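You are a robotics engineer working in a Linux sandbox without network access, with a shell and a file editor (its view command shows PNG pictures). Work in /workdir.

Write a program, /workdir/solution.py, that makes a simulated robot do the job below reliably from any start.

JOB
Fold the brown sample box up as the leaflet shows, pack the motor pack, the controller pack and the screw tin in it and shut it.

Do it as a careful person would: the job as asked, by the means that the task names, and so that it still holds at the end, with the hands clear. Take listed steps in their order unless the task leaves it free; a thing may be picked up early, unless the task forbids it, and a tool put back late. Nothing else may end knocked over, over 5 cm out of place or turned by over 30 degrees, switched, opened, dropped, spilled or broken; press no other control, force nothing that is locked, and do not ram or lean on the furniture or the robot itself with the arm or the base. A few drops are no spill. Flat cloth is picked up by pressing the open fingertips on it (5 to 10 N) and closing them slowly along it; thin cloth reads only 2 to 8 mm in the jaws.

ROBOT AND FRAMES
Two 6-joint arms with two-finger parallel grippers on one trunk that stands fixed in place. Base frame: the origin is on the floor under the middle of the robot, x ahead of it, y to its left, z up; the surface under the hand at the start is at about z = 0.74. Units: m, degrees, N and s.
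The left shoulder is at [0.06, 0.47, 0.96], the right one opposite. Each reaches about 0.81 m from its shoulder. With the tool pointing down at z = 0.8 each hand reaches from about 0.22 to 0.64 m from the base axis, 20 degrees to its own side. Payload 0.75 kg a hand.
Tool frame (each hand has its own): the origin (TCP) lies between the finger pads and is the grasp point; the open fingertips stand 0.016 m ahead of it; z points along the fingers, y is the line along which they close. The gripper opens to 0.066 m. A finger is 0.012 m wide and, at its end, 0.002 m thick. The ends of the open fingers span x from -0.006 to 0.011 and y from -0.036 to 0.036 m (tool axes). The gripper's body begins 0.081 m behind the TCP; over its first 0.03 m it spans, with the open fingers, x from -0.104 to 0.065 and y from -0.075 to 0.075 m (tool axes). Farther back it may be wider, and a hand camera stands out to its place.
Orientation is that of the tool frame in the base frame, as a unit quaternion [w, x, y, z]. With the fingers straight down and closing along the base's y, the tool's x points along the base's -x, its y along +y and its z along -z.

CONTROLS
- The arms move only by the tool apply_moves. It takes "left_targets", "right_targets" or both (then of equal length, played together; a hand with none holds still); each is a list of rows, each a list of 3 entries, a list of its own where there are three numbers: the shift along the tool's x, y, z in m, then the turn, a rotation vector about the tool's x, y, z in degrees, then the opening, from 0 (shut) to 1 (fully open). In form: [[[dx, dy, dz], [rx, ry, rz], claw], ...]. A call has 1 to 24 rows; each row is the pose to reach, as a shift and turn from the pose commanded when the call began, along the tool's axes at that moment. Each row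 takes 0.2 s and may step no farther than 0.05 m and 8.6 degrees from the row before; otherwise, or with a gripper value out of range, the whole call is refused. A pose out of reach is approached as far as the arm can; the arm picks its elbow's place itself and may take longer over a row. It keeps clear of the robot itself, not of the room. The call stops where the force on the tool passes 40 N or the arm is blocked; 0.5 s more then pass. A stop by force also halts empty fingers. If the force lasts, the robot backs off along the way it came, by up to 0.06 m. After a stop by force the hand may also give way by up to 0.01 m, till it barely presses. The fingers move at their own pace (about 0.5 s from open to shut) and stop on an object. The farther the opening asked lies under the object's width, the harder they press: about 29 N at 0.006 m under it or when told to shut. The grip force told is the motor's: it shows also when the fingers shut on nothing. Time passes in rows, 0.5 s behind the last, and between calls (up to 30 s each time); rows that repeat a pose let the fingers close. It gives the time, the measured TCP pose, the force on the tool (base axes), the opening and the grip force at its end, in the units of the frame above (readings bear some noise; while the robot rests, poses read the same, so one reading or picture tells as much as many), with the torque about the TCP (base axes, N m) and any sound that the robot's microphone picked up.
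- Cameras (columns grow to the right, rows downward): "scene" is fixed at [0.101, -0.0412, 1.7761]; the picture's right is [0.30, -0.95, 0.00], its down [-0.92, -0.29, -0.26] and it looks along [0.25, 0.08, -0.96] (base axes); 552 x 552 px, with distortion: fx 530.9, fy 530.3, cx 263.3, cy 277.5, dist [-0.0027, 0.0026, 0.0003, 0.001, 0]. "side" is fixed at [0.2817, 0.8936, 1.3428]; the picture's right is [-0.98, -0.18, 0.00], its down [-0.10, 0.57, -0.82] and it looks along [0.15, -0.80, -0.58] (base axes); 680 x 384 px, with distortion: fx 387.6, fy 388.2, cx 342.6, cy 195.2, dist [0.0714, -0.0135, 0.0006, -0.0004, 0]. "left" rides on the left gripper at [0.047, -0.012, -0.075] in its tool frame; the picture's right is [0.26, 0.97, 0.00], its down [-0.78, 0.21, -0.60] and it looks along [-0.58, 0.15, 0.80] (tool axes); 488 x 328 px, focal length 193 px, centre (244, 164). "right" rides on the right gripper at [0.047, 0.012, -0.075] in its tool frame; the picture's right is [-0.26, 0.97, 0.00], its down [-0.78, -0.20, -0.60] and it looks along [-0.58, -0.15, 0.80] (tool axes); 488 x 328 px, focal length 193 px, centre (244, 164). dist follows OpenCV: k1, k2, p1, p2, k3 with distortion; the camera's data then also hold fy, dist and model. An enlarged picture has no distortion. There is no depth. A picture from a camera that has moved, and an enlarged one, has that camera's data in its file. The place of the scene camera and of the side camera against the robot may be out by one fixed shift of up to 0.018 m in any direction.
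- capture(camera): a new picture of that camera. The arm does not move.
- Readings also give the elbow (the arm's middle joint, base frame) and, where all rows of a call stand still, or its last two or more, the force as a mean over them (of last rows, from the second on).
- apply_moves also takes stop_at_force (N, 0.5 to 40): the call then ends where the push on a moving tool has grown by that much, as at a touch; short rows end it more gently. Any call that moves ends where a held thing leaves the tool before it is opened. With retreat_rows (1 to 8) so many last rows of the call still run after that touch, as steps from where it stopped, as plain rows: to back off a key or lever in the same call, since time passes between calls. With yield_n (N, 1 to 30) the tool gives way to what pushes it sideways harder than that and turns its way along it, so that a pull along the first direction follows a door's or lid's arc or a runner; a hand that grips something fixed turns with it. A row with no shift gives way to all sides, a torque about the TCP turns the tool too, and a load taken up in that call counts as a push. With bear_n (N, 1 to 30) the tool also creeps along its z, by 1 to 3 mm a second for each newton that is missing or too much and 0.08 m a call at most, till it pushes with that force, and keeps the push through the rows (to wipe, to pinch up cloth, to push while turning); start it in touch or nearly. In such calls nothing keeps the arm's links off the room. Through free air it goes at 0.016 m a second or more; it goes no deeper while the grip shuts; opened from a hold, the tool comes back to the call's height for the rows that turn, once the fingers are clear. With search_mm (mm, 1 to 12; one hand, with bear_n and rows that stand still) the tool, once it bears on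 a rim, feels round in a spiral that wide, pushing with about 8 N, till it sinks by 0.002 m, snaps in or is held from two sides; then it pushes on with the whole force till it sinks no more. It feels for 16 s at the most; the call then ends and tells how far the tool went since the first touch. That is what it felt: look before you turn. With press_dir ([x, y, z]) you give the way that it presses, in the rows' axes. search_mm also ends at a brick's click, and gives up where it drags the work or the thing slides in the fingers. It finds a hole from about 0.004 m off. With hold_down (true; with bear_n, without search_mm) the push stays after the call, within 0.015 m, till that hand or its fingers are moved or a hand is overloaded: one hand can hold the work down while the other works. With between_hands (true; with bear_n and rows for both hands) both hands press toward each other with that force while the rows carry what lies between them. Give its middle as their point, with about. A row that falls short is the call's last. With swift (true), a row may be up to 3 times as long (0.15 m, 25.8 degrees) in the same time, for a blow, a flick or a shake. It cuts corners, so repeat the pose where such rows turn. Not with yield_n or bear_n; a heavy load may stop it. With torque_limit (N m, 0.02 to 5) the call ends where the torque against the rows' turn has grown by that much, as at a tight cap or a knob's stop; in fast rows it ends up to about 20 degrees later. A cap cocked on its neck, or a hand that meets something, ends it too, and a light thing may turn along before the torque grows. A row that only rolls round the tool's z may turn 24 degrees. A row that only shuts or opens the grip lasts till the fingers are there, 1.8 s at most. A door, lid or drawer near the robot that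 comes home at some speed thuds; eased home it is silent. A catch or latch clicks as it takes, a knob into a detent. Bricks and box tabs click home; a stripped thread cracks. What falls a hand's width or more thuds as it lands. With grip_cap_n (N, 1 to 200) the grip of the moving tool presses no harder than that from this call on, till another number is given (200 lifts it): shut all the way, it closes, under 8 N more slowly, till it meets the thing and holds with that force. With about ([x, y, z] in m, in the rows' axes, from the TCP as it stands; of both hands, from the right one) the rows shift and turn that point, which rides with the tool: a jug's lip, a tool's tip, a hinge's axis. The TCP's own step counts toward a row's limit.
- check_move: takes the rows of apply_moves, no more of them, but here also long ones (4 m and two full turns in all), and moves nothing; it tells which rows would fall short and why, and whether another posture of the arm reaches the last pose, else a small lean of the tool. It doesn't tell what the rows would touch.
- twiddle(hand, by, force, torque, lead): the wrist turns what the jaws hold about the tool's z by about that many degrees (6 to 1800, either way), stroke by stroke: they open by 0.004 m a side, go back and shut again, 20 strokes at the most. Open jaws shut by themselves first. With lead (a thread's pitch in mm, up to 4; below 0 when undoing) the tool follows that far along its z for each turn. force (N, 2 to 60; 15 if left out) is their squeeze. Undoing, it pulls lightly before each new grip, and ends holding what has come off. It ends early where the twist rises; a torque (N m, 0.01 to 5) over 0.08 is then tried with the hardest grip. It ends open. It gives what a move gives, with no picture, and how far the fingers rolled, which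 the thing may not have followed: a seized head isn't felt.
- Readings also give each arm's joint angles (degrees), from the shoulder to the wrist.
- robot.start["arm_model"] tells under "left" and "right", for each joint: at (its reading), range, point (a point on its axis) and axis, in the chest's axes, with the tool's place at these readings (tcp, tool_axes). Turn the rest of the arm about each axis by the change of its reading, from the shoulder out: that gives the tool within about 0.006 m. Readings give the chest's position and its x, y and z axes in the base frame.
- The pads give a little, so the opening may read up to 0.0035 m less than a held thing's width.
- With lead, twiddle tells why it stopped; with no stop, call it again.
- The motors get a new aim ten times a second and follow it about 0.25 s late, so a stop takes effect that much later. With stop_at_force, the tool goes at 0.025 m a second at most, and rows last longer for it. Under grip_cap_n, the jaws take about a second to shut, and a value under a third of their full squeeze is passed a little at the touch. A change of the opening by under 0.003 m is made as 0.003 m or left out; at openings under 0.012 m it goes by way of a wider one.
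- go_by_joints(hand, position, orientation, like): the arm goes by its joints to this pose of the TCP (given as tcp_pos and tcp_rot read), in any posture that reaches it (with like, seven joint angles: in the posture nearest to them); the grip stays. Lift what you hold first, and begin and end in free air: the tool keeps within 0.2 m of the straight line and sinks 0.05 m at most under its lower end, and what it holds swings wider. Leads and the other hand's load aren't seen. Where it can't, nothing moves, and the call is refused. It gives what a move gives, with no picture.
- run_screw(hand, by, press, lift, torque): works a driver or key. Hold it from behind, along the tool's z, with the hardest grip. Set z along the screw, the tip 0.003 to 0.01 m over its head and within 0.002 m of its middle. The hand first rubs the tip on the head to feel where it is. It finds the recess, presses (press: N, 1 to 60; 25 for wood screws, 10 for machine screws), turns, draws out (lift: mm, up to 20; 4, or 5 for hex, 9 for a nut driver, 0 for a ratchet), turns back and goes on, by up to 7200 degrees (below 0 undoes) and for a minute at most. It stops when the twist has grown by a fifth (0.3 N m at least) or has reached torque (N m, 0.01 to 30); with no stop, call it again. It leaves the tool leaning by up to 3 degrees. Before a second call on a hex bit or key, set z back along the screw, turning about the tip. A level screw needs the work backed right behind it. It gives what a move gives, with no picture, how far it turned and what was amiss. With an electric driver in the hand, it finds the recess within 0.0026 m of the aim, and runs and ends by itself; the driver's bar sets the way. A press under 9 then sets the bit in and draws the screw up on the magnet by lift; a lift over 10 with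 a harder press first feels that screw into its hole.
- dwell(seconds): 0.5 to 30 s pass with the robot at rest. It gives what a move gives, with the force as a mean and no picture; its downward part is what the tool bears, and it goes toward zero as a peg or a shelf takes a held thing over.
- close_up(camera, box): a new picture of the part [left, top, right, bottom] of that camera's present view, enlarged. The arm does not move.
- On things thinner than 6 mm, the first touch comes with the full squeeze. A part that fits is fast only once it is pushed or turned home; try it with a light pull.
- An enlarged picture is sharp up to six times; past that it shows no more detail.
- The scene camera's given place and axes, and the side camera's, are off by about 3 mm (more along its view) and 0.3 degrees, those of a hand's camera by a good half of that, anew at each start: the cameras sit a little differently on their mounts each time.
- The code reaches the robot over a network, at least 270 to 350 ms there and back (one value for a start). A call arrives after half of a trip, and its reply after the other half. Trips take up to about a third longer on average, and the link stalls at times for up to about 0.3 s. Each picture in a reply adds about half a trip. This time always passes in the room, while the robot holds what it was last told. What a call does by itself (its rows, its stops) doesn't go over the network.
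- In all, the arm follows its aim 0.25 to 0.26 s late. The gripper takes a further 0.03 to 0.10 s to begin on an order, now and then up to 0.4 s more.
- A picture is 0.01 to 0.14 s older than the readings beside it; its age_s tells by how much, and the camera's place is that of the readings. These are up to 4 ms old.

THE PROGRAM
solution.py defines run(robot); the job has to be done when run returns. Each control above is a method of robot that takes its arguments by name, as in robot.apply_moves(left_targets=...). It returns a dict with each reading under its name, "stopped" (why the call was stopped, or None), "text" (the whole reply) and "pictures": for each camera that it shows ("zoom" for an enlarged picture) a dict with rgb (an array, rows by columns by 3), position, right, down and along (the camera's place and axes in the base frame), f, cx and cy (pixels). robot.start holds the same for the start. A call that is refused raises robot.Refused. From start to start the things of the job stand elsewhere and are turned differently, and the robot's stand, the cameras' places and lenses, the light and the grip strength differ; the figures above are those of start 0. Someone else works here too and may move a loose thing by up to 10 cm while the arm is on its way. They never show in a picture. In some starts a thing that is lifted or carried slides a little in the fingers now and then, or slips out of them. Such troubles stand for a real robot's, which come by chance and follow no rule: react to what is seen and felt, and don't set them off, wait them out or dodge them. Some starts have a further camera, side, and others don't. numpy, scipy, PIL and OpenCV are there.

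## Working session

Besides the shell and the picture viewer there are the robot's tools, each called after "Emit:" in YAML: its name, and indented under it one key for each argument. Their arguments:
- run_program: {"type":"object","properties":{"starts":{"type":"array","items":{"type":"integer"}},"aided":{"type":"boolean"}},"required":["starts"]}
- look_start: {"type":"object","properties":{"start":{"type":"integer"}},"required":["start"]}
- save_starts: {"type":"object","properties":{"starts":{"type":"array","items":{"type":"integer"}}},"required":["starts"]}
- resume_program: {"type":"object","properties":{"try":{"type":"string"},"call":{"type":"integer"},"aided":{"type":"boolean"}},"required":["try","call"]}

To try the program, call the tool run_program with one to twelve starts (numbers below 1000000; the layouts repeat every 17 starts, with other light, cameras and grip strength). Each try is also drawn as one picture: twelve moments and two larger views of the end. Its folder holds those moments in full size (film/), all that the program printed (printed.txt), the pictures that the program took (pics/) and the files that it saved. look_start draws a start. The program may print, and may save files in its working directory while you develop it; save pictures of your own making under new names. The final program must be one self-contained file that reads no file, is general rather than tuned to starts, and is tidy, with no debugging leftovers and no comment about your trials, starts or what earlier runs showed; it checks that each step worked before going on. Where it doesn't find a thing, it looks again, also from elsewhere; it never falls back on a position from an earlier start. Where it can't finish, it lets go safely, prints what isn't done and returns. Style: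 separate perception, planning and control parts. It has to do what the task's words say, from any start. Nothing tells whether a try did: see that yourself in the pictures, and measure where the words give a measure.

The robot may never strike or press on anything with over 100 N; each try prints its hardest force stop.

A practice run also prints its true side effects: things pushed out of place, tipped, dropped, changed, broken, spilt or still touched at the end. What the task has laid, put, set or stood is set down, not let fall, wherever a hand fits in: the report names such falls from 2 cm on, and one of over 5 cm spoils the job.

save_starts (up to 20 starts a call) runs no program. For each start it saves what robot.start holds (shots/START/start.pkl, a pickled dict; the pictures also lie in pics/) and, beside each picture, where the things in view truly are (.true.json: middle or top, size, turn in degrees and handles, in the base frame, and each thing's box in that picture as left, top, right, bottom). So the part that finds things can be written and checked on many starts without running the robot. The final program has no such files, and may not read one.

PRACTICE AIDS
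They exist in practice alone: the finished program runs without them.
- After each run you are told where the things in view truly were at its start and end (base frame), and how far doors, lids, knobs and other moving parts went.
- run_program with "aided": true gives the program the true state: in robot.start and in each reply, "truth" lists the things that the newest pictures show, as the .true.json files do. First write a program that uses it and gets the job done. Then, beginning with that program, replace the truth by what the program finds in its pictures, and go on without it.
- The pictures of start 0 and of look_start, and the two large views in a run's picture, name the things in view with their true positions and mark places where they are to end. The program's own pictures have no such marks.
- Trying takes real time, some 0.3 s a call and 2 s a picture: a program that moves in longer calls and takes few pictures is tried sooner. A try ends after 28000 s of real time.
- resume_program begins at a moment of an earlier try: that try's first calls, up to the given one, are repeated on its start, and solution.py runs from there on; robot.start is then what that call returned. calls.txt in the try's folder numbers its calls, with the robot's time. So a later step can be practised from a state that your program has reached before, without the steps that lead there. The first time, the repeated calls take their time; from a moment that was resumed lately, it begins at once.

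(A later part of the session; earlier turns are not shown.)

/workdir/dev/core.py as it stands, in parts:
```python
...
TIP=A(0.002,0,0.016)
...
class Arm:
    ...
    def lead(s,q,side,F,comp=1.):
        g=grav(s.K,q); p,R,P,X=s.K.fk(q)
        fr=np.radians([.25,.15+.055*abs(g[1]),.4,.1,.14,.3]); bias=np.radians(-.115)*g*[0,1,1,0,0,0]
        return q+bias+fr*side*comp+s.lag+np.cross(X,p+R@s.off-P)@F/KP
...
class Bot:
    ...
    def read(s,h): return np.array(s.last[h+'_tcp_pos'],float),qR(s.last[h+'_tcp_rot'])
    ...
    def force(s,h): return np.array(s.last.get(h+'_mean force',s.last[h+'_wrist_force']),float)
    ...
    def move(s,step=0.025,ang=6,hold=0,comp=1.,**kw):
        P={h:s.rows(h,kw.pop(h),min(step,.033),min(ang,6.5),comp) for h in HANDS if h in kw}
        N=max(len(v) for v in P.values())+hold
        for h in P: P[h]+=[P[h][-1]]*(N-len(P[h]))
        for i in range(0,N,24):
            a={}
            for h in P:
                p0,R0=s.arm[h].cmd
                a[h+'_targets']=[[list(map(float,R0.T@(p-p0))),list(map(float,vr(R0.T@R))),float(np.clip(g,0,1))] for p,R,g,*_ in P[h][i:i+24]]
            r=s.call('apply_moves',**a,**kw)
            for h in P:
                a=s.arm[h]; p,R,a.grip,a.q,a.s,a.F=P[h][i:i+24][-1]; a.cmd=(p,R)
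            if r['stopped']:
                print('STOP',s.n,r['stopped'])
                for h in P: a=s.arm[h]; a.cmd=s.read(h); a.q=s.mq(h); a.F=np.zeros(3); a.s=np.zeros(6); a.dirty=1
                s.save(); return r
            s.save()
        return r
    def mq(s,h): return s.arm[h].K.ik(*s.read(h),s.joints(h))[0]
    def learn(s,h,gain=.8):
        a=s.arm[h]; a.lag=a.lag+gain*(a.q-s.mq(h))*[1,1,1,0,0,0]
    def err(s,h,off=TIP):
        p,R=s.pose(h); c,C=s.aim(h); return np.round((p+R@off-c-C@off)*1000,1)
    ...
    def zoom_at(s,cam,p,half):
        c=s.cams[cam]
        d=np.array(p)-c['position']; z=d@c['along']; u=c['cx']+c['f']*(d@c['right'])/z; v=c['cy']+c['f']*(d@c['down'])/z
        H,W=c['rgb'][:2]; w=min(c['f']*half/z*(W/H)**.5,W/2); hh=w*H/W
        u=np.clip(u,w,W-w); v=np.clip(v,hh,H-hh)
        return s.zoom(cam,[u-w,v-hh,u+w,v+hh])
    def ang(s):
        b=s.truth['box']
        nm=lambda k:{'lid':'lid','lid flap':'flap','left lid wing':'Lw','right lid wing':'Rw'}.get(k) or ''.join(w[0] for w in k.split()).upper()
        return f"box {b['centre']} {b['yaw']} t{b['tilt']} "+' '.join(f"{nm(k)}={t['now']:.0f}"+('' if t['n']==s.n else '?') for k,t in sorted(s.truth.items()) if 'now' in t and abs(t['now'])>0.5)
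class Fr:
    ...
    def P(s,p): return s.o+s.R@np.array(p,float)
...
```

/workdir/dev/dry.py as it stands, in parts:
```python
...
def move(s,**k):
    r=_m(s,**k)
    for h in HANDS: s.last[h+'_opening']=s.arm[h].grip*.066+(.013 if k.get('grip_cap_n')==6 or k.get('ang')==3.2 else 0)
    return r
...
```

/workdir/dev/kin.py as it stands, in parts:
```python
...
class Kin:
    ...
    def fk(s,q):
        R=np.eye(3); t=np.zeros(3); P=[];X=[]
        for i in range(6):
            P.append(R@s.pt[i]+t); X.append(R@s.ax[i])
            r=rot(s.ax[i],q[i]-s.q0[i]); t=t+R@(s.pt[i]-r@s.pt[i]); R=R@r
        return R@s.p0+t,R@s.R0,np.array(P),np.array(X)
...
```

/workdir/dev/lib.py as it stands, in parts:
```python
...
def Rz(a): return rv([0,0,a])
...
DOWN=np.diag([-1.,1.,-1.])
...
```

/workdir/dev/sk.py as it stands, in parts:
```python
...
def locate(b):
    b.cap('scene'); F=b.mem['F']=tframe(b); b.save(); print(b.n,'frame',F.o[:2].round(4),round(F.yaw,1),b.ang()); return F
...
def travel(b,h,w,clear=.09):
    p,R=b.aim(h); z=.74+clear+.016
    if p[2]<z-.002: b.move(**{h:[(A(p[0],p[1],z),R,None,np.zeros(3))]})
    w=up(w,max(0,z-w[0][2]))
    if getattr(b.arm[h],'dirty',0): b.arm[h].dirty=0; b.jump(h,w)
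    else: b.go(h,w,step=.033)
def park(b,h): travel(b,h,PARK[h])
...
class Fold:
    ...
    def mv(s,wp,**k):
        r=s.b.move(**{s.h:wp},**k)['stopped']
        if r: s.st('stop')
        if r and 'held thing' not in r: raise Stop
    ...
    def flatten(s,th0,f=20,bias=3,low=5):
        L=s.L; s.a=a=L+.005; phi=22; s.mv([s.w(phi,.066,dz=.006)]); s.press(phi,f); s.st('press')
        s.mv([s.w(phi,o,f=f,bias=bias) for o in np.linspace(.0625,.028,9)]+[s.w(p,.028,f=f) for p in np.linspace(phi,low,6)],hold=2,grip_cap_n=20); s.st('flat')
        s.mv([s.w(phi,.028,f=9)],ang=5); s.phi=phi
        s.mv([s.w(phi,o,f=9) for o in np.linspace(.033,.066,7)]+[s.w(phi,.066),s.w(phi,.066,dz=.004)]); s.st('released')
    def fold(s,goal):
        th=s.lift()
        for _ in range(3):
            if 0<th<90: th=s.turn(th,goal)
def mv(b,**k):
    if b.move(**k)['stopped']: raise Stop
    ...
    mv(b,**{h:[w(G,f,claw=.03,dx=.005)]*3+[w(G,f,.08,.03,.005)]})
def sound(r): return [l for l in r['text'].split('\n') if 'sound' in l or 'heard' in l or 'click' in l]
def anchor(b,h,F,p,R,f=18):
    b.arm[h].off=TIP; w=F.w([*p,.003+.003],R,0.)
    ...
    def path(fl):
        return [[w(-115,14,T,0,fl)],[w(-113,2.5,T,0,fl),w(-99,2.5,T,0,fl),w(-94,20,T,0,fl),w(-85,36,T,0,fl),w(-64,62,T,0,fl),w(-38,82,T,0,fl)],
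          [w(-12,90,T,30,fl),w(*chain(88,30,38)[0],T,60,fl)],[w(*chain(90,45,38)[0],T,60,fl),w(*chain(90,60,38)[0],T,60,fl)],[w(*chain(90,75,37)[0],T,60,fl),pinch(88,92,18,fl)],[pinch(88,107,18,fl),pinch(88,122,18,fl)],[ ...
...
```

```bash
cd /workdir; python3 - <<'EOF'
s=open('dev/core.py').read()
s=s.replace("for h in P: a=s.arm[h]; a.cmd=s.read(h); a.q=s.mq(h); a.F=np.zeros(3); a.s=np.zeros(6); a.dirty=1",
"for h in P: a=s.arm[h]; a.q=s.mq(h); a.cmd=a.K.fk(a.lead(a.q,a.s,a.F))[:2]; a.dirty=1")
open('dev/core.py','w').write(s)
s=open('dev/sk.py').read()
s=s.replace("def sound(r): return [l for l in r['text'].split('\\n') if 'sound' in l or 'heard' in l or 'click' in l]","def sound(r): return [l for l in r['text'].split('\\n') if not l.startswith(('left','right','chest','clock'))]")
open('dev/sk.py','w').write(s)
EOF
cat > solution.py <<'EOF'
import sys; sys.path.insert(0,'/workdir/dev')
from sk import *
def run(robot):
    b=Bot(robot,('043_start0',176)); F=b.mem['F']; h='right'
    def w(z,f=0): return F.w([0,-.072,z],Rz(90)@DOWN,0.,F=[0,0,-f])
    b.arm[h].off=TIP; travel(b,h,w(.07)); mv(b,right=[w(.064)]); b.learn(h)
    for z,f in((.055,5),(.053,12),(.052,20),(.065,0)):
        r=b.move(right=[w(z,f)],step=.004); print(b.n,b.err(h),b.force(h).round(),sound(r),b.ang())
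    park(b,h); F=locate(b)
    W=Fold(b,'left',F,(.0885,.21),0,.0395,name='right lid wing'); W.fold(90); W.flatten(84); park(b,'left'); F=locate(b)
    b.zoom_at('side',F.P([0,0.15,.03]),.2)
EOF
python3 dev/dry.py 0
```

```text
dry ok
```

Emit:
resume_program:
  try: "043_start0"
  call: 176
  aided: true

```text
start 0: the program ran to its end; ended at 507 s after 31 calls; force stops 0; side effects: none; picture: runs/044_start0/film.png
truly, at the start (base frame, m): brown sample box middle [0.382, 0.159, 0.741], turned 25.0 degrees; motor pack middle [0.466, -0.169, 0.751], turned -46.0 degrees; brown sample box inside top [0.381, 0.16, 0.743], turned 25.0 degrees; controller pack middle [0.306, -0.26, 0.75], turned -6.0 degrees; screw tin middle [0.634, -0.077, 0.75], turned 50.0 degrees; brown sample box left front ear middle [0.32, 0.017, 0.741], turned to -0.0 degrees (shut 90.0, open 0.0); brown sample box left side middle [0.276, 0.11, 0.741], turned to 0.0 degrees (shut 90.0, open 0.0); brown sample box front wall middle [0.424, 0.067, 0.741], turned to -0.0 degrees (shut 90.0, open 0.0); brown sample box wall top middle [0.436, 0.041, 0.741], turned to -0.0 degrees (shut 90.0, open 0.0); brown sample box inner wall middle [0.448, 0.016, 0.741], turned to -0.0 degrees (shut 90.0, open 0.0); brown sample box left back ear middle [0.234, 0.201, 0.741], turned to 0.0 degrees (shut 90.0, open 0.0); brown sample box back wall middle [0.339, 0.25, 0.741], turned to -0.0 degrees (shut 90.0, open 0.0); brown sample box right front ear middle [0.53, 0.114, 0.741], turned to -0.0 degrees (shut 90.0, open 0.0); brown sample box right side middle [0.487, 0.207, 0.741], turned to 0.0 degrees (shut 90.0, open 0.0); brown sample box right back ear middle [0.445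, 0.299, 0.741], turned to 0.0 degrees (shut 90.0, open 0.0); brown sample box left lid wing middle [0.202, 0.296, 0.741], turned to 0.0 degrees (shut 90.0, open 0.0)
truly, at the end (base frame, m): brown sample box middle [0.375, 0.003, 0.742], turned -1.0 degrees; motor pack middle [0.52, -0.263, 0.751], turned -90.0 degrees; brown sample box inside top [0.375, 0.005, 0.743], turned -1.0 degrees; controller pack middle [0.306, -0.26, 0.75], turned -6.0 degrees; screw tin middle [0.634, -0.077, 0.75], turned 50.0 degrees; brown sample box wall top middle [0.373, -0.104, 0.783], turned to 51.9 degrees (shut 90.0, open 0.0); brown sample box inner wall middle [0.374, -0.081, 0.795], turned to 56.1 degrees (shut 90.0, open 0.0); brown sample box left front ear middle [0.306, -0.073, 0.771], turned to 80.8 degrees (shut 90.0, open 0.0); brown sample box front wall middle [0.373, -0.089, 0.76], turned to 50.1 degrees (shut 90.0, open 0.0); brown sample box lid flap middle [0.38, 0.292, 0.742], turned to 0.1 degrees (shut 90.0, open 0.0); brown sample box right front ear middle [0.441, -0.076, 0.77], turned to 79.9 degrees (shut 90.0, open 0.0); brown sample box left lid wing middle [0.273, 0.205, 0.742], turned to 0.6 degrees (shut 90.0, open 0.0); brown sample box left side middle [0.279, 0.005, 0.766], turned to 80.3 degrees (shut 90.0, open 0.0); brown sample box lid middle [0.378, 0.201, 0.741], turned to 0.0 degrees (shut 90.0, open 0.0); brown sample box right lid wing middle [0.466, 0.202, 0.76], turned to 88.8 degrees (shut 90.0, open 0.0); brown sample box right side middle [0.47, 0.002, 0.766], turned to 80.8 degrees (shut 90.0, open 0.0)
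truly, parts that move: brown sample box left front ear turns from 90 (shut) to 0 (open) degrees: -0 at the start, -0 to 89.6 on the way, 80.8 at the end; brown sample box left side turns from 90 (shut) to 0 (open) degrees: 0 at the start, 0 to 91.7 on the way, 80.3 at the end; brown sample box front wall turns from 90 (shut) to 0 (open) degrees: -0 at the start, -0 to 89.5 on the way, 50.1 at the end; brown sample box wall top turns from 90 (shut) to 0 (open) degrees: -0 at the start, -0 to 97.1 on the way, 51.9 at the end; brown sample box inner wall turns from 90 (shut) to 0 (open) degrees: -0 at the start, -0 to 105 on the way, 56.1 at the end; brown sample box left back ear turns from 90 (shut) to 0 (open) degrees: 0 at the start, 0 to 76.7 on the way, 76.6 at the end; brown sample box back wall turns from 90 (shut) to 0 (open) degrees: -0 at the start, -0.1 to 1.4 on the way, -0 at the end; brown sample box right front ear turns from 90 (shut) to 0 (open) degrees: -0 at the start, -0 to 79.9 on the way, 79.9 at the end
179 [-0.9 -2.2 -1.9] [-2. -3.  8.] [] box [0.391, -0.001, 0.741] -2.0 t0 FW=90 IW=104 LBE=77 LFE=90 Lw=1 LS=89 RBE=75 RFE=90? RS=88 WT=70
180 [-0.8 -2.2 -0.2] [-1. -1. 21.] [] box [0.391, -0.001, 0.741] -2.0 t0 FW=89 IW=104 LBE=77 LFE=90 Lw=1 LS=88 RBE=75 RFE=90? RS=88 WT=71
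181 [-0.7 -2.2  0.8] [ 1.  1. 30.] [] box [0.391, -0.001, 0.741] -2.0 t0 FW=89 IW=103 LBE=77 LFE=90 Lw=1 LS=88 RBE=75 RFE=90? RS=88 WT=72
182 [ 0.5 -0.6  1. ] [ 1.  0. -1.] [] box [0.391, -0.001, 0.742] -2.0 t0 FW=89 IW=103 LBE=77 LFE=90 Lw=1 LS=88 RBE=75 RFE=90? RS=88 WT=71
185 frame [ 0.3911 -0.0009] -1.8 box [0.391, -0.001, 0.742] -2.0 t0 FW=89 IW=103 LBE=77 LFE=90 Lw=1 LS=88 RBE=75? RFE=90? RS=88 WT=71
fold flip 1 [20, -1]
189 pinch A [-17.   -5.3   3.7] Bz 2.5 op 0.057 5.1 [ 7. -4. 16.] H -0.4 yaw -0.0 TH 0.6
191 lift 64.2 0.0469 0.018 A [-24.8  -1.7   3.7] Bz 36.3 op 0.0485 5.2 [ 2.  1. 30.] H -8.1 yaw 0.6 TH 61.2
192 released A [-18.   -2.9   3.6] Bz 3.4 op 0.0648 0.1 [-4.  3. 11.] H -2.7 yaw 0.9 TH 29.1
194 press 0.026 A [-25.5  -5.8   3.3] Bz 3.3 op 0.0644 0.0 [ 5. -2. 25.] H -2.7 yaw 0.9 TH 29.1
195 turn 30.2693 0.0427 86.931 A [-31.   -2.9   3.7] Bz 24.5 op 0.0418 1.6 [ 4. -2. 14.] H -7.8 yaw 0.9 TH 83.0
196 over 0.0083 160.3066 A [-27.5  -1.4   4.5] Bz 9.5 op 0.007 21.0 [ 6. -2. 21.] H -8.0 yaw 1.0 TH 152.5
197 released A [-27.5  -3.5   3.4] Bz 2.4 op 0.0659 0.0 [-7.  3. 12.] H -7.5 yaw 0.9 TH 82.7
200 press A [-45.1  -2.1   3.6] Bz 27.4 op 0.0644 0.1 [ 3. -1. 25.] H -6.6 yaw 0.8 TH 82.7
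201 flat A [-46.8  -1.2   3.8] Bz 6.0 op 0.0278 0.0 [-8.  5. 26.] H -8.4 yaw 0.8 TH 160.2
203 released A [-43.2  -3.3  10.4] Bz 34.9 op 0.0659 0.0 [ 0. -1. -3.] H -9.5 yaw 0.9 TH 88.8
206 frame [0.3748 0.0034] -0.9 box [0.375, 0.003, 0.742] -1.0 t0 FW=50 IW=56 LBE=77? LFE=81 Lw=1 LS=80 RBE=75? RFE=90? Rw=89 RS=81 WT=52
```

```bash
cd /workdir; ls; ls dev runs | head -100; wc -l dev/*.py; cat solution.py
```

```text
dev
pics
runs
shots
solution.py
start0
tools_truth.py
v
dev:
__pycache__
chain2d.py
core.py
dry.py
kin.py
lib.py
mont.py
outline.py
sk.py
vis.py

runs:
002_start9
003_start9
004_start9
005_start7
005_start9
006_start0
007_start0
007_start9
008_start0
009_start0
010_start0
011_start0
012_start0
013_start0
014_start0
015_start0
016_start0
017_start0
018_start0
019_start0
020_start0
021_start0
022_start0
023_start0
024_start0
025_start0
026_start0
027_start0
028_start0
029_start0
030_start0
031_start0
032_start0
033_start0
034_start0
035_start0
036_start0
037_start0
038_start0
039_start0
040_start0
041_start0
042_start0
043_start0
044_start0
   29 dev/chain2d.py
  169 dev/core.py
   32 dev/dry.py
   25 dev/kin.py
  104 dev/lib.py
   22 dev/mont.py
   49 dev/outline.py
  241 dev/sk.py
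   16 dev/vis.py
  687 total
import sys; sys.path.insert(0,'/workdir/dev')
from sk import *
def run(robot):
    b=Bot(robot,('043_start0',176)); F=b.mem['F']; h='right'
    def w(z,f=0): return F.w([0,-.072,z],Rz(90)@DOWN,0.,F=[0,0,-f])
    b.arm[h].off=TIP; travel(b,h,w(.07)); mv(b,right=[w(.064)]); b.learn(h)
    for z,f in((.055,5),(.053,12),(.052,20),(.065,0)):
        r=b.move(right=[w(z,f)],step=.004); print(b.n,b.err(h),b.force(h).round(),sound(r),b.ang())
    park(b,h); F=locate(b)
    W=Fold(b,'left',F,(.0885,.21),0,.0395,name='right lid wing'); W.fold(90); W.flatten(84); park(b,'left'); F=locate(b)
    b.zoom_at('side',F.P([0,0.15,.03]),.2)
```

```bash
cd /workdir; cat dev/lib.py dev/kin.py dev/core.py
```

```text
import numpy as np, pickle, os, json
from scipy.spatial.transform import Rotation as Rot, Slerp
def qR(q): return Rot.from_quat([q[1],q[2],q[3],q[0]]).as_matrix()
def rv(v): return Rot.from_rotvec(np.radians(v)).as_matrix()
def vr(R): return np.degrees(Rot.from_matrix(R).as_rotvec())
def Rz(a): return rv([0,0,a])
def Ry(a): return rv([0,a,0])
def Rx(a): return rv([a,0,0])
DOWN=np.diag([-1.,1.,-1.])
def A(*a): return np.array(a,float)
np.set_printoptions(precision=4,suppress=True,linewidth=200)
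class Bot:
    def __init__(s,robot,resume=None):
        s.r=robot; s.last=robot.start; s.n=0; s.mem={}; s.log=[]
        s.truth={}
        if resume:
            st=pickle.load(open(f'/workdir/runs/{resume[0]}/state.pkl','rb'))
            s.hist={k:v for k,v in st.items() if k<=resume[1]}
            d=pickle.loads(st[resume[1]]); s.cmd=d['cmd']; s.grip=d['grip']; s.mem=d['mem']; s.truth=d['truth']; s.n=resume[1]
        else:
            s.hist={}
            s.cmd={h:s.meas(h) for h in('left','right')}
            s.grip={'left':1.,'right':1.}
        s.take(robot.start)
    def take(s,r):
        for t in r.get('truth') or []:
            t=dict(t); t['n']=s.n; s.truth[t['name'].replace('brown sample box','').strip() or 'box']=t
    def call(s,name,**k):
        r=getattr(s.r,name)(**k); s.n+=1
        if 'left_tcp_pos' in r: s.last=r
        s.take(r); return r
    def save(s):
        s.hist[s.n]=pickle.dumps(dict(cmd=s.cmd,grip=s.grip,mem=s.mem,truth=s.truth))
        pickle.dump(s.hist,open('state.pkl','wb'))
    def meas(s,h): return np.array(s.last[h+'_tcp_pos'],float),qR(s.last[h+'_tcp_rot'])
    def force(s,h): return np.array(s.last[h+'_wrist_force'],float)
    def rows(s,h,wps,step,ang):
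        p,R=s.cmd[h]; g=s.grip[h]; out=[]
        for w in wps:
            q=np.array(w[0],float) if w[0] is not None else p; S=w[1] if w[1] is not None else R
            g2=w[2] if len(w)>2 and w[2] is not None else g
            d=vr(R.T@S)
            n=max(1,int(np.ceil(max(np.linalg.norm(q-p)/step,np.linalg.norm(d)/ang)-1e-9)))
            for i in range(1,n+1): out.append((p+(q-p)*i/n,R@rv(d*i/n),g+(g2-g)*i/n))
            p,R,g=q,S,g2
        return out
    def move(s,step=0.03,ang=7,hold=0,**kw):
        P={h:s.rows(h,kw.pop(h),step,ang) for h in('left','right') if h in kw}
        N=max(len(v) for v in P.values())+hold
        for h in P: P[h]+=[P[h][-1]]*(N-len(P[h]))
        for i in range(0,N,24):
            a={}
            for h in P:
                p0,R0=s.cmd[h]
                a[h+'_targets']=[[list(map(float,R0.T@(p-p0))),list(map(float,vr(R0.T@R))),float(np.clip(g,0,1))] for p,R,g in P[h][i:i+24]]
            pre={h:(s.cmd[h][0]-s.meas(h)[0]) for h in P}
            r=s.call('apply_moves',**a,**kw)
            for h in P:
                p,R,g=P[h][i:i+24][-1]; s.cmd[h]=(p,R); s.grip[h]=g
            if r['stopped']:
                print('STOP',s.n,r['stopped'])
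                for h in P: s.cmd[h]=(s.meas(h)[0]+pre[h],s.meas(h)[1])
                s.save(); return r
            s.save()
        return r
    def settle(s,h,p,R=None,it=2,tol=0.001):
        for _ in range(it):
            m,M=s.meas(h); e=p-m
            dR=np.eye(3) if R is None else R@M.T
            if np.linalg.norm(e)<tol and np.linalg.norm(vr(dR))<0.7: break
            s.move(**{h:[(s.cmd[h][0]+e,dR@s.cmd[h][1])]})
    def cap(s,cam):
        r=s.call('capture',camera=cam); s.save(); return r['pictures'][cam]
    def zoom(s,cam,box):
        r=s.call('close_up',camera=cam,box=[float(b) for b in box]); s.save(); return r['pictures']['zoom']
    def zoom_at(s,cam,p,half):
        c=s.mem.setdefault('cam_'+cam,None) or {k:v for k,v in s.r.start['pictures'][cam].items()}
        s.mem['cam_'+cam]=c
        d=np.array(p)-c['position']; z=d@c['along']; u=c['cx']+c['f']*(d@c['right'])/z; v=c['cy']+c['f']*(d@c['down'])/z
        H,W=c['rgb'].shape[:2]; w=c['f']*half/z*(W/H)**.5; hh=w*H/W
        u=np.clip(u,w,W-w); v=np.clip(v,hh,H-hh)
        return s.zoom(cam,[u-w,v-hh,u+w,v+hh])
    def show(s,h,tag=''):
        p,R=s.meas(h); c,C=s.cmd[h]
        print(f'[{s.n}] {tag} {h} meas',p,'err mm',np.round((p-c)*1000,1),'deg',np.round(vr(R@C.T),1),'F',s.force(h),'op',s.last[h+'_opening'],s.last[h+'_grasp_force'])
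    def angles(s,tag=''):
        b=s.truth['box']
        print(f'[{s.n}] {tag}',b['centre'],b['yaw'],b['tilt'],{''.join(w[0] for w in k.split()).upper() if k!='lid' else 'lid':t['now'] for k,t in s.truth.items() if 'now' in t and t['n']>=s.n-1 and abs(t['now'])>0.5})
def unit(v): v=np.array(v,float); return v/np.linalg.norm(v)
def toolR(z,x=None,y=None):
    z=unit(z)
    if x is not None: x=unit(np.array(x)-z*np.dot(x,z)); y=np.cross(z,x)
    else: y=unit(np.array(y)-z*np.dot(y,z)); x=np.cross(y,z)
    return np.stack([x,y,z],1)
def sd(a): return np.sin(np.radians(a))
def cd(a): return np.cos(np.radians(a))
TIP=A(0.002,0,0.016)
class Fr:
    def __init__(s,c,yaw): s.o=A(c[0],c[1],0.74); s.R=Rz(yaw)
    def w(s,p,R,g=None,off=TIP):
        R=s.R@R; return (s.o+s.R@np.array(p,float)-R@off,R,g)
    def tip(s,b,h,off=TIP):
        p,R=b.meas(h); return s.R.T@(p+R@off-s.o)
    def P(s,p): return s.o+s.R@np.array(p,float)
import numpy as np
from scipy.spatial.transform import Rotation as Rot
IDX=[0,1,3,4,5,6]
def rot(ax,a):
    K=np.array([[0,-ax[2],ax[1]],[ax[2],0,-ax[0]],[-ax[1],ax[0],0]]); return np.eye(3)+np.sin(a)*K+(1-np.cos(a))*K@K
class Kin:
    def __init__(s,m,chest=(0,0,.96)):
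        s.q0=np.radians(np.array(m['at'])[IDX]); s.pt=np.array(m['point'])[IDX]+chest; s.ax=np.array(m['axis'])[IDX]; s.ax/=np.linalg.norm(s.ax,axis=1)[:,None]
        s.lim=np.radians(np.array(m['range'])[IDX]); s.p0=np.array(m['tcp'])+chest
        s.R0=Rot.from_matrix(np.array(m['tool_axes']).T).as_matrix()
    def fk(s,q):
        R=np.eye(3); t=np.zeros(3); P=[];X=[]
        for i in range(6):
            P.append(R@s.pt[i]+t); X.append(R@s.ax[i])
            r=rot(s.ax[i],q[i]-s.q0[i]); t=t+R@(s.pt[i]-r@s.pt[i]); R=R@r
        return R@s.p0+t,R@s.R0,np.array(P),np.array(X)
    def jac(s,q):
        p,R,P,X=s.fk(q); return p,R,np.vstack([np.cross(X,p-P).T,X.T])
    def ik(s,p,R,q,it=20):
        q=q.copy()
        for _ in range(it):
            a,B,J=s.jac(q); e=np.r_[p-a,Rot.from_matrix(R@B.T).as_rotvec()*.2]; J[3:]*=.2
            if np.abs(e).max()<2e-5: break
            q=np.clip(q+np.clip(np.linalg.solve(J.T@J+1e-5*np.eye(6),J.T@e),-.3,.3),s.lim[:,0],s.lim[:,1])
        return q,np.linalg.norm(e)
import numpy as np, pickle
from scipy.spatial.transform import Rotation as Rot
from lib import qR,rv,vr,Rx,Ry,Rz,DOWN,A,unit,toolR,sd,cd
from kin import Kin,IDX
import outline as ol
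TIP=A(0.002,0,0.016)
HANDS=('left','right')
def grav(K,q):
    p,R,P,X=K.fk(q); ms=[(1.2,(P[1]+P[2])/2,1),(1.0,(P[2]+P[4])/2,2),(.4,P[4],3),(.9,p-.12*R[:,2],5)]
    return np.array([sum(np.cross(c-P[i],[0,0,-9.8*m])@X[i] for m,c,j in ms if j>=i) for i in range(6)])
GS=np.array([0,.002,.002,.006,.006,0])
KP=np.array([120,220,140,80,80,20.])
class Arm:
    def __init__(s,h,model):
        s.h=h; s.K=Kin(model); s.par=np.zeros(18); s.q=s.K.q0.copy(); s.cmd=None; s.grip=1.; s.trim=np.zeros(3); s.s=np.zeros(6); s.lag=np.zeros(6); s.F=np.zeros(3); s.off=TIP
    def lead(s,q,side,F,comp=1.):
        g=grav(s.K,q); p,R,P,X=s.K.fk(q)
        fr=np.radians([.25,.15+.055*abs(g[1]),.4,.1,.14,.3]); bias=np.radians(-.115)*g*[0,1,1,0,0,0]
        return q+bias+fr*side*comp+s.lag+np.cross(X,p+R@s.off-P)@F/KP
    def dq(s,q): return s.par[:6]*np.radians(2)+s.par[6:12]*GS*grav(s.K,q)
    def true(s,p,R,q):
        a,B,_,_=s.K.fk(q); c,D,_,_=s.K.fk(q+s.dq(q)); E=D@B.T
        return p+c-a+s.trim,E@R
    def motor(s,p,R,q):
        qt,e=s.K.ik(p-s.trim,R,q+s.dq(q)); qm=qt-s.dq(q); qm=qt-s.dq(qm); a,B,_,_=s.K.fk(qm)
        marg=np.degrees(np.minimum(qm-s.K.lim[:,0],s.K.lim[:,1]-qm)).min()
        return a,B,qm,e,marg
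class Plan(Exception): pass
class Bot:
    def __init__(s,robot,resume=None):
        s.r=robot; s.last=robot.start; s.n=0; s.hist={}
        if resume:
            st=pickle.load(open(f'/workdir/runs/{resume[0]}/state.pkl','rb'))
            s.hist={k:v for k,v in st.items() if k<=resume[1]}
            s.arm,s.mem,s.truth=pickle.loads(st[resume[1]]); s.n=resume[1]
            s.cams=pickle.load(open(f'/workdir/runs/{resume[0]}/cams.pkl','rb'))
            if 'left_tcp_pos' not in s.last: s.last=s.mem['last']
        else:
            s.arm={h:Arm(h,robot.start['arm_model'][h]) for h in HANDS}; s.mem={}; s.truth={}
            for h in HANDS: s.arm[h].cmd=s.read(h)
            s.cams={k:{a:(b if a!='rgb' else b.shape) for a,b in v.items()} for k,v in robot.start['pictures'].items()}
        pickle.dump(s.cams,open('cams.pkl','wb'))
        s.take(robot.start)
    def take(s,r):
        for t in r.get('truth') or []:
            t=dict(t); t['n']=s.n; s.truth[t['name'].replace('brown sample box','').strip() or 'box']=t
    def call(s,name,**k):
        r=getattr(s.r,name)(**k); s.n+=1
        if 'left_tcp_pos' in r: s.last=r; s.mem['last']={k:v for k,v in r.items() if k not in('pictures','truth','text')}
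        s.take(r); s.save(); return r
    def save(s):
        s.hist[s.n]=pickle.dumps((s.arm,s.mem,s.truth)); pickle.dump(s.hist,open('state.pkl','wb'))
    def read(s,h): return np.array(s.last[h+'_tcp_pos'],float),qR(s.last[h+'_tcp_rot'])
    def joints(s,h): return np.radians(np.array(s.last[h+'_joint angles'])[IDX])
    def pose(s,h): return s.arm[h].true(*s.read(h),s.joints(h))
    def aim(s,h): a=s.arm[h]; return a.true(*a.K.fk(a.q)[:2],a.q)
    def force(s,h): return np.array(s.last.get(h+'_mean force',s.last[h+'_wrist_force']),float)
    def rows(s,h,wps,step,ang,comp=1.):
        a=s.arm[h]; p,R=s.aim(h); g=a.grip; out=[]; q=a.q; side=a.s; F=a.F
        for w in wps:
            t=np.array(w[0],float) if w[0] is not None else p; S=w[1] if w[1] is not None else R
            g2=w[2] if len(w)>2 and w[2] is not None else g
            F2=np.array(w[3],float) if len(w)>3 and w[3] is not None else F
            d=vr(R.T@S)
            n=max(1,int(np.ceil(max(np.linalg.norm(t-p)/step,np.linalg.norm(d)/ang,np.linalg.norm(F2-F)/4)-1e-9)))
            for i in range(1,n+1):
                m,M,q2,e,marg=a.motor(p+(t-p)*i/n,R@rv(d*i/n),q)
                if e>5e-4 or marg<1 or np.abs(q2-q).max()>.7: raise Plan(f'{h} cannot reach {p+(t-p)*i/n} e={e:.4f} q={np.degrees(q2).round()} from {np.degrees(q).round()}')
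                side=np.clip(side+(q2-q)/np.radians(.08),-1,1); q=q2; Fi=F+(F2-F)*i/n
                m,M=a.K.fk(a.lead(q,side,Fi,comp))[:2]
                out.append((m,M,g+(g2-g)*i/n,q,side,Fi))
            p,R,g,F=t,S,g2,F2
        return out
    def move(s,step=0.025,ang=6,hold=0,comp=1.,**kw):
        P={h:s.rows(h,kw.pop(h),min(step,.033),min(ang,6.5),comp) for h in HANDS if h in kw}
        N=max(len(v) for v in P.values())+hold
        for h in P: P[h]+=[P[h][-1]]*(N-len(P[h]))
        for i in range(0,N,24):
            a={}
            for h in P:
                p0,R0=s.arm[h].cmd
                a[h+'_targets']=[[list(map(float,R0.T@(p-p0))),list(map(float,vr(R0.T@R))),float(np.clip(g,0,1))] for p,R,g,*_ in P[h][i:i+24]]
            r=s.call('apply_moves',**a,**kw)
            for h in P:
                a=s.arm[h]; p,R,a.grip,a.q,a.s,a.F=P[h][i:i+24][-1]; a.cmd=(p,R)
            if r['stopped']:
                print('STOP',s.n,r['stopped'])
                for h in P: a=s.arm[h]; a.q=s.mq(h); a.cmd=a.K.fk(a.lead(a.q,a.s,a.F))[:2]; a.dirty=1
                s.save(); return r
            s.save()
        return r
    def mq(s,h): return s.arm[h].K.ik(*s.read(h),s.joints(h))[0]
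    def learn(s,h,gain=.8):
        a=s.arm[h]; a.lag=a.lag+gain*(a.q-s.mq(h))*[1,1,1,0,0,0]
    def err(s,h,off=TIP):
        p,R=s.pose(h); c,C=s.aim(h); return np.round((p+R@off-c-C@off)*1000,1)
    def best_q(s,h,p,R):
        a=s.arm[h]; best=None
        for j4 in(0,60,-60):
          for j6 in(-120,0,120):
            m,M,q,e,marg=a.motor(p,R,np.radians([40,20,90,j4,60,j6])); m,M,q,e,marg=a.motor(p,R,q)
            if e<5e-4 and marg>2 and abs(q[0])<2.2:
                c=abs(q[3])+(q[4]<0)*1+.2*abs(q[5])
                if best is None or c<best[0]: best=(c,m,M,q)
        if best is None: raise Plan(f'{h} no posture for {p} {R}')
        return best[1:]
    def jump(s,h,w):
        m,M,q=s.best_q(h,w[0],w[1]); x=Rot.from_matrix(M).as_quat(); d=np.degrees(q)
        r=s.call('go_by_joints',hand=h,position=list(map(float,m)),orientation=[float(x[i]) for i in(3,0,1,2)],like=[float(v) for v in(d[0],d[1],0,d[2],d[3],d[4],d[5])])
        if r['stopped']: print('JUMP',r['stopped'])
        s.arm[h].cmd=(m,M); s.arm[h].q=q; s.arm[h].s=np.zeros(6); s.save()
        if len(w)>2 and w[2] is not None and abs(w[2]-s.arm[h].grip)>.01: s.move(**{h:[(None,None,w[2])]})
    def go(s,h,w,**k):
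        try:
            q=s.rows(h,[w],.03,7)[-1][3]
            if np.abs(q-s.best_q(h,w[0],w[1])[2]).max()>.3: raise Plan
            s.move(**{h:[w]},**k)
        except Plan: s.jump(h,w)
    def settle(s,h,w,it=3,tol=0.0008,mask=(1,1,1)):
        for _ in range(it):
            m,M=s.pose(h); e=(w[0]+w[1]@TIP-m-M@TIP)*mask
            if np.linalg.norm(e)<tol: break
            p,R=s.aim(h); s.move(**{h:[(p+e*.9,R)]})
    def cap(s,cam):
        r=s.call('capture',camera=cam); s.save(); return r['pictures'][cam]
    def zoom(s,cam,box):
        r=s.call('close_up',camera=cam,box=[float(b) for b in box]); s.save(); return r['pictures']['zoom']
    def zoom_at(s,cam,p,half):
        c=s.cams[cam]
        d=np.array(p)-c['position']; z=d@c['along']; u=c['cx']+c['f']*(d@c['right'])/z; v=c['cy']+c['f']*(d@c['down'])/z
        H,W=c['rgb'][:2]; w=min(c['f']*half/z*(W/H)**.5,W/2); hh=w*H/W
        u=np.clip(u,w,W-w); v=np.clip(v,hh,H-hh)
        return s.zoom(cam,[u-w,v-hh,u+w,v+hh])
    def ang(s):
        b=s.truth['box']
        nm=lambda k:{'lid':'lid','lid flap':'flap','left lid wing':'Lw','right lid wing':'Rw'}.get(k) or ''.join(w[0] for w in k.split()).upper()
        return f"box {b['centre']} {b['yaw']} t{b['tilt']} "+' '.join(f"{nm(k)}={t['now']:.0f}"+('' if t['n']==s.n else '?') for k,t in sorted(s.truth.items()) if 'now' in t and abs(t['now'])>0.5)
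class Fr:
    def __init__(s,c,yaw): s.o=A(c[0],c[1],0.74); s.R=Rz(yaw); s.yaw=yaw
    def w(s,p,R,g=None,off=TIP,F=None):
        R=s.R@R; return (s.o+s.R@np.array(p,float)-R@off,R,g,None if F is None else s.R@np.array(F,float))
    def tip(s,b,h,off=TIP):
        p,R=b.pose(h); return np.round(s.R.T@(p+R@off-s.o)*1000,1)
    def P(s,p): return s.o+s.R@np.array(p,float)
def fin(sign,g=1.): return A(.002,sign*.033*g,.016)
def calibrate(b,F,views):
    obs=[]
    for h in HANDS:
        a=b.arm[h]
        for w in views[h]:
            try: b.go(h,w,step=.045,ang=8.3)
            except Plan as e: print(e); continue
            c=b.cap(h); r=ol.fit_cam(c,F.o,F.R)
            if r is None or r[2]<40 or r[3]>.3: print('bad view',h,r and r[2:4]); continue
            q=b.joints(h); p,R,P,X=a.K.fk(q); J=np.vstack([np.cross(X,c['position']-P).T,X.T])
            M=np.zeros((6,39)); k=18*HANDS.index(h)
            M[:,k:k+18]=np.hstack([J*np.radians(2),J*grav(a.K,q)*GS,np.block([[R*.0015,np.zeros((3,3))],[np.zeros((3,3)),R*np.radians(.2)]])])
            M[0,36]=M[1,37]=-.0005; M[:3,38]=-np.cross([0,0,1],c['position']-F.o)*.006; M[5,38]=-.006
            W=np.linalg.inv(np.linalg.cholesky(r[1]+np.diag([.0004]*3+[.0015]*3)**2)); obs.append((W@M,W@r[0]))
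        b.go(h,PARK[h],step=.045,ang=8.3)
    M=np.vstack([o[0] for o in obs]); y=np.concatenate([o[1] for o in obs]); x=np.linalg.solve(M.T@M+np.eye(39),M.T@y)
    print('calib chi',np.mean((y-M@x)**2),len(obs),x.round(1))
    b.arm['left'].par=x[:18]; b.arm['right'].par=x[18:36]
    return Fr(F.o[:2]+x[36:38]*.0005,F.yaw+np.degrees(x[38]*.006))
PARK={'left':(A(.3,.47,1.02),DOWN,1),'right':(A(.32,-.3,1.0),DOWN,1)}
def views(F):
    def v(p,ty,tx,roll): return (A(F.o[0]+p[0],F.o[1]+p[1],.74+p[2]),Rx(ty)@Ry(tx)@DOWN@Rz(roll),1)
    return {'left':[v((-.02,.15,.14),0,0,-70),v((-.03,.1,.1),-15,15,0),v((0,.08,.12),-10,0,90),v((0,.0,.1),-40,10,70),v((-.02,-.05,.1),-45,20,0),v((0,-.06,.13),-30,0,-80),v((.03,.1,.13),-25,-10,-100)],
            'right':[v((-.02,-.17,.14),10,0,70),v((-.03,-.1,.12),30,15,0),v((0,-.1,.12),25,0,-60),v((0,-.03,.1),45,10,-80),v((-.02,.02,.1),50,20,0),v((0,0,.13),40,0,80),v((.02,-.1,.13),30,-10,100)]}
```

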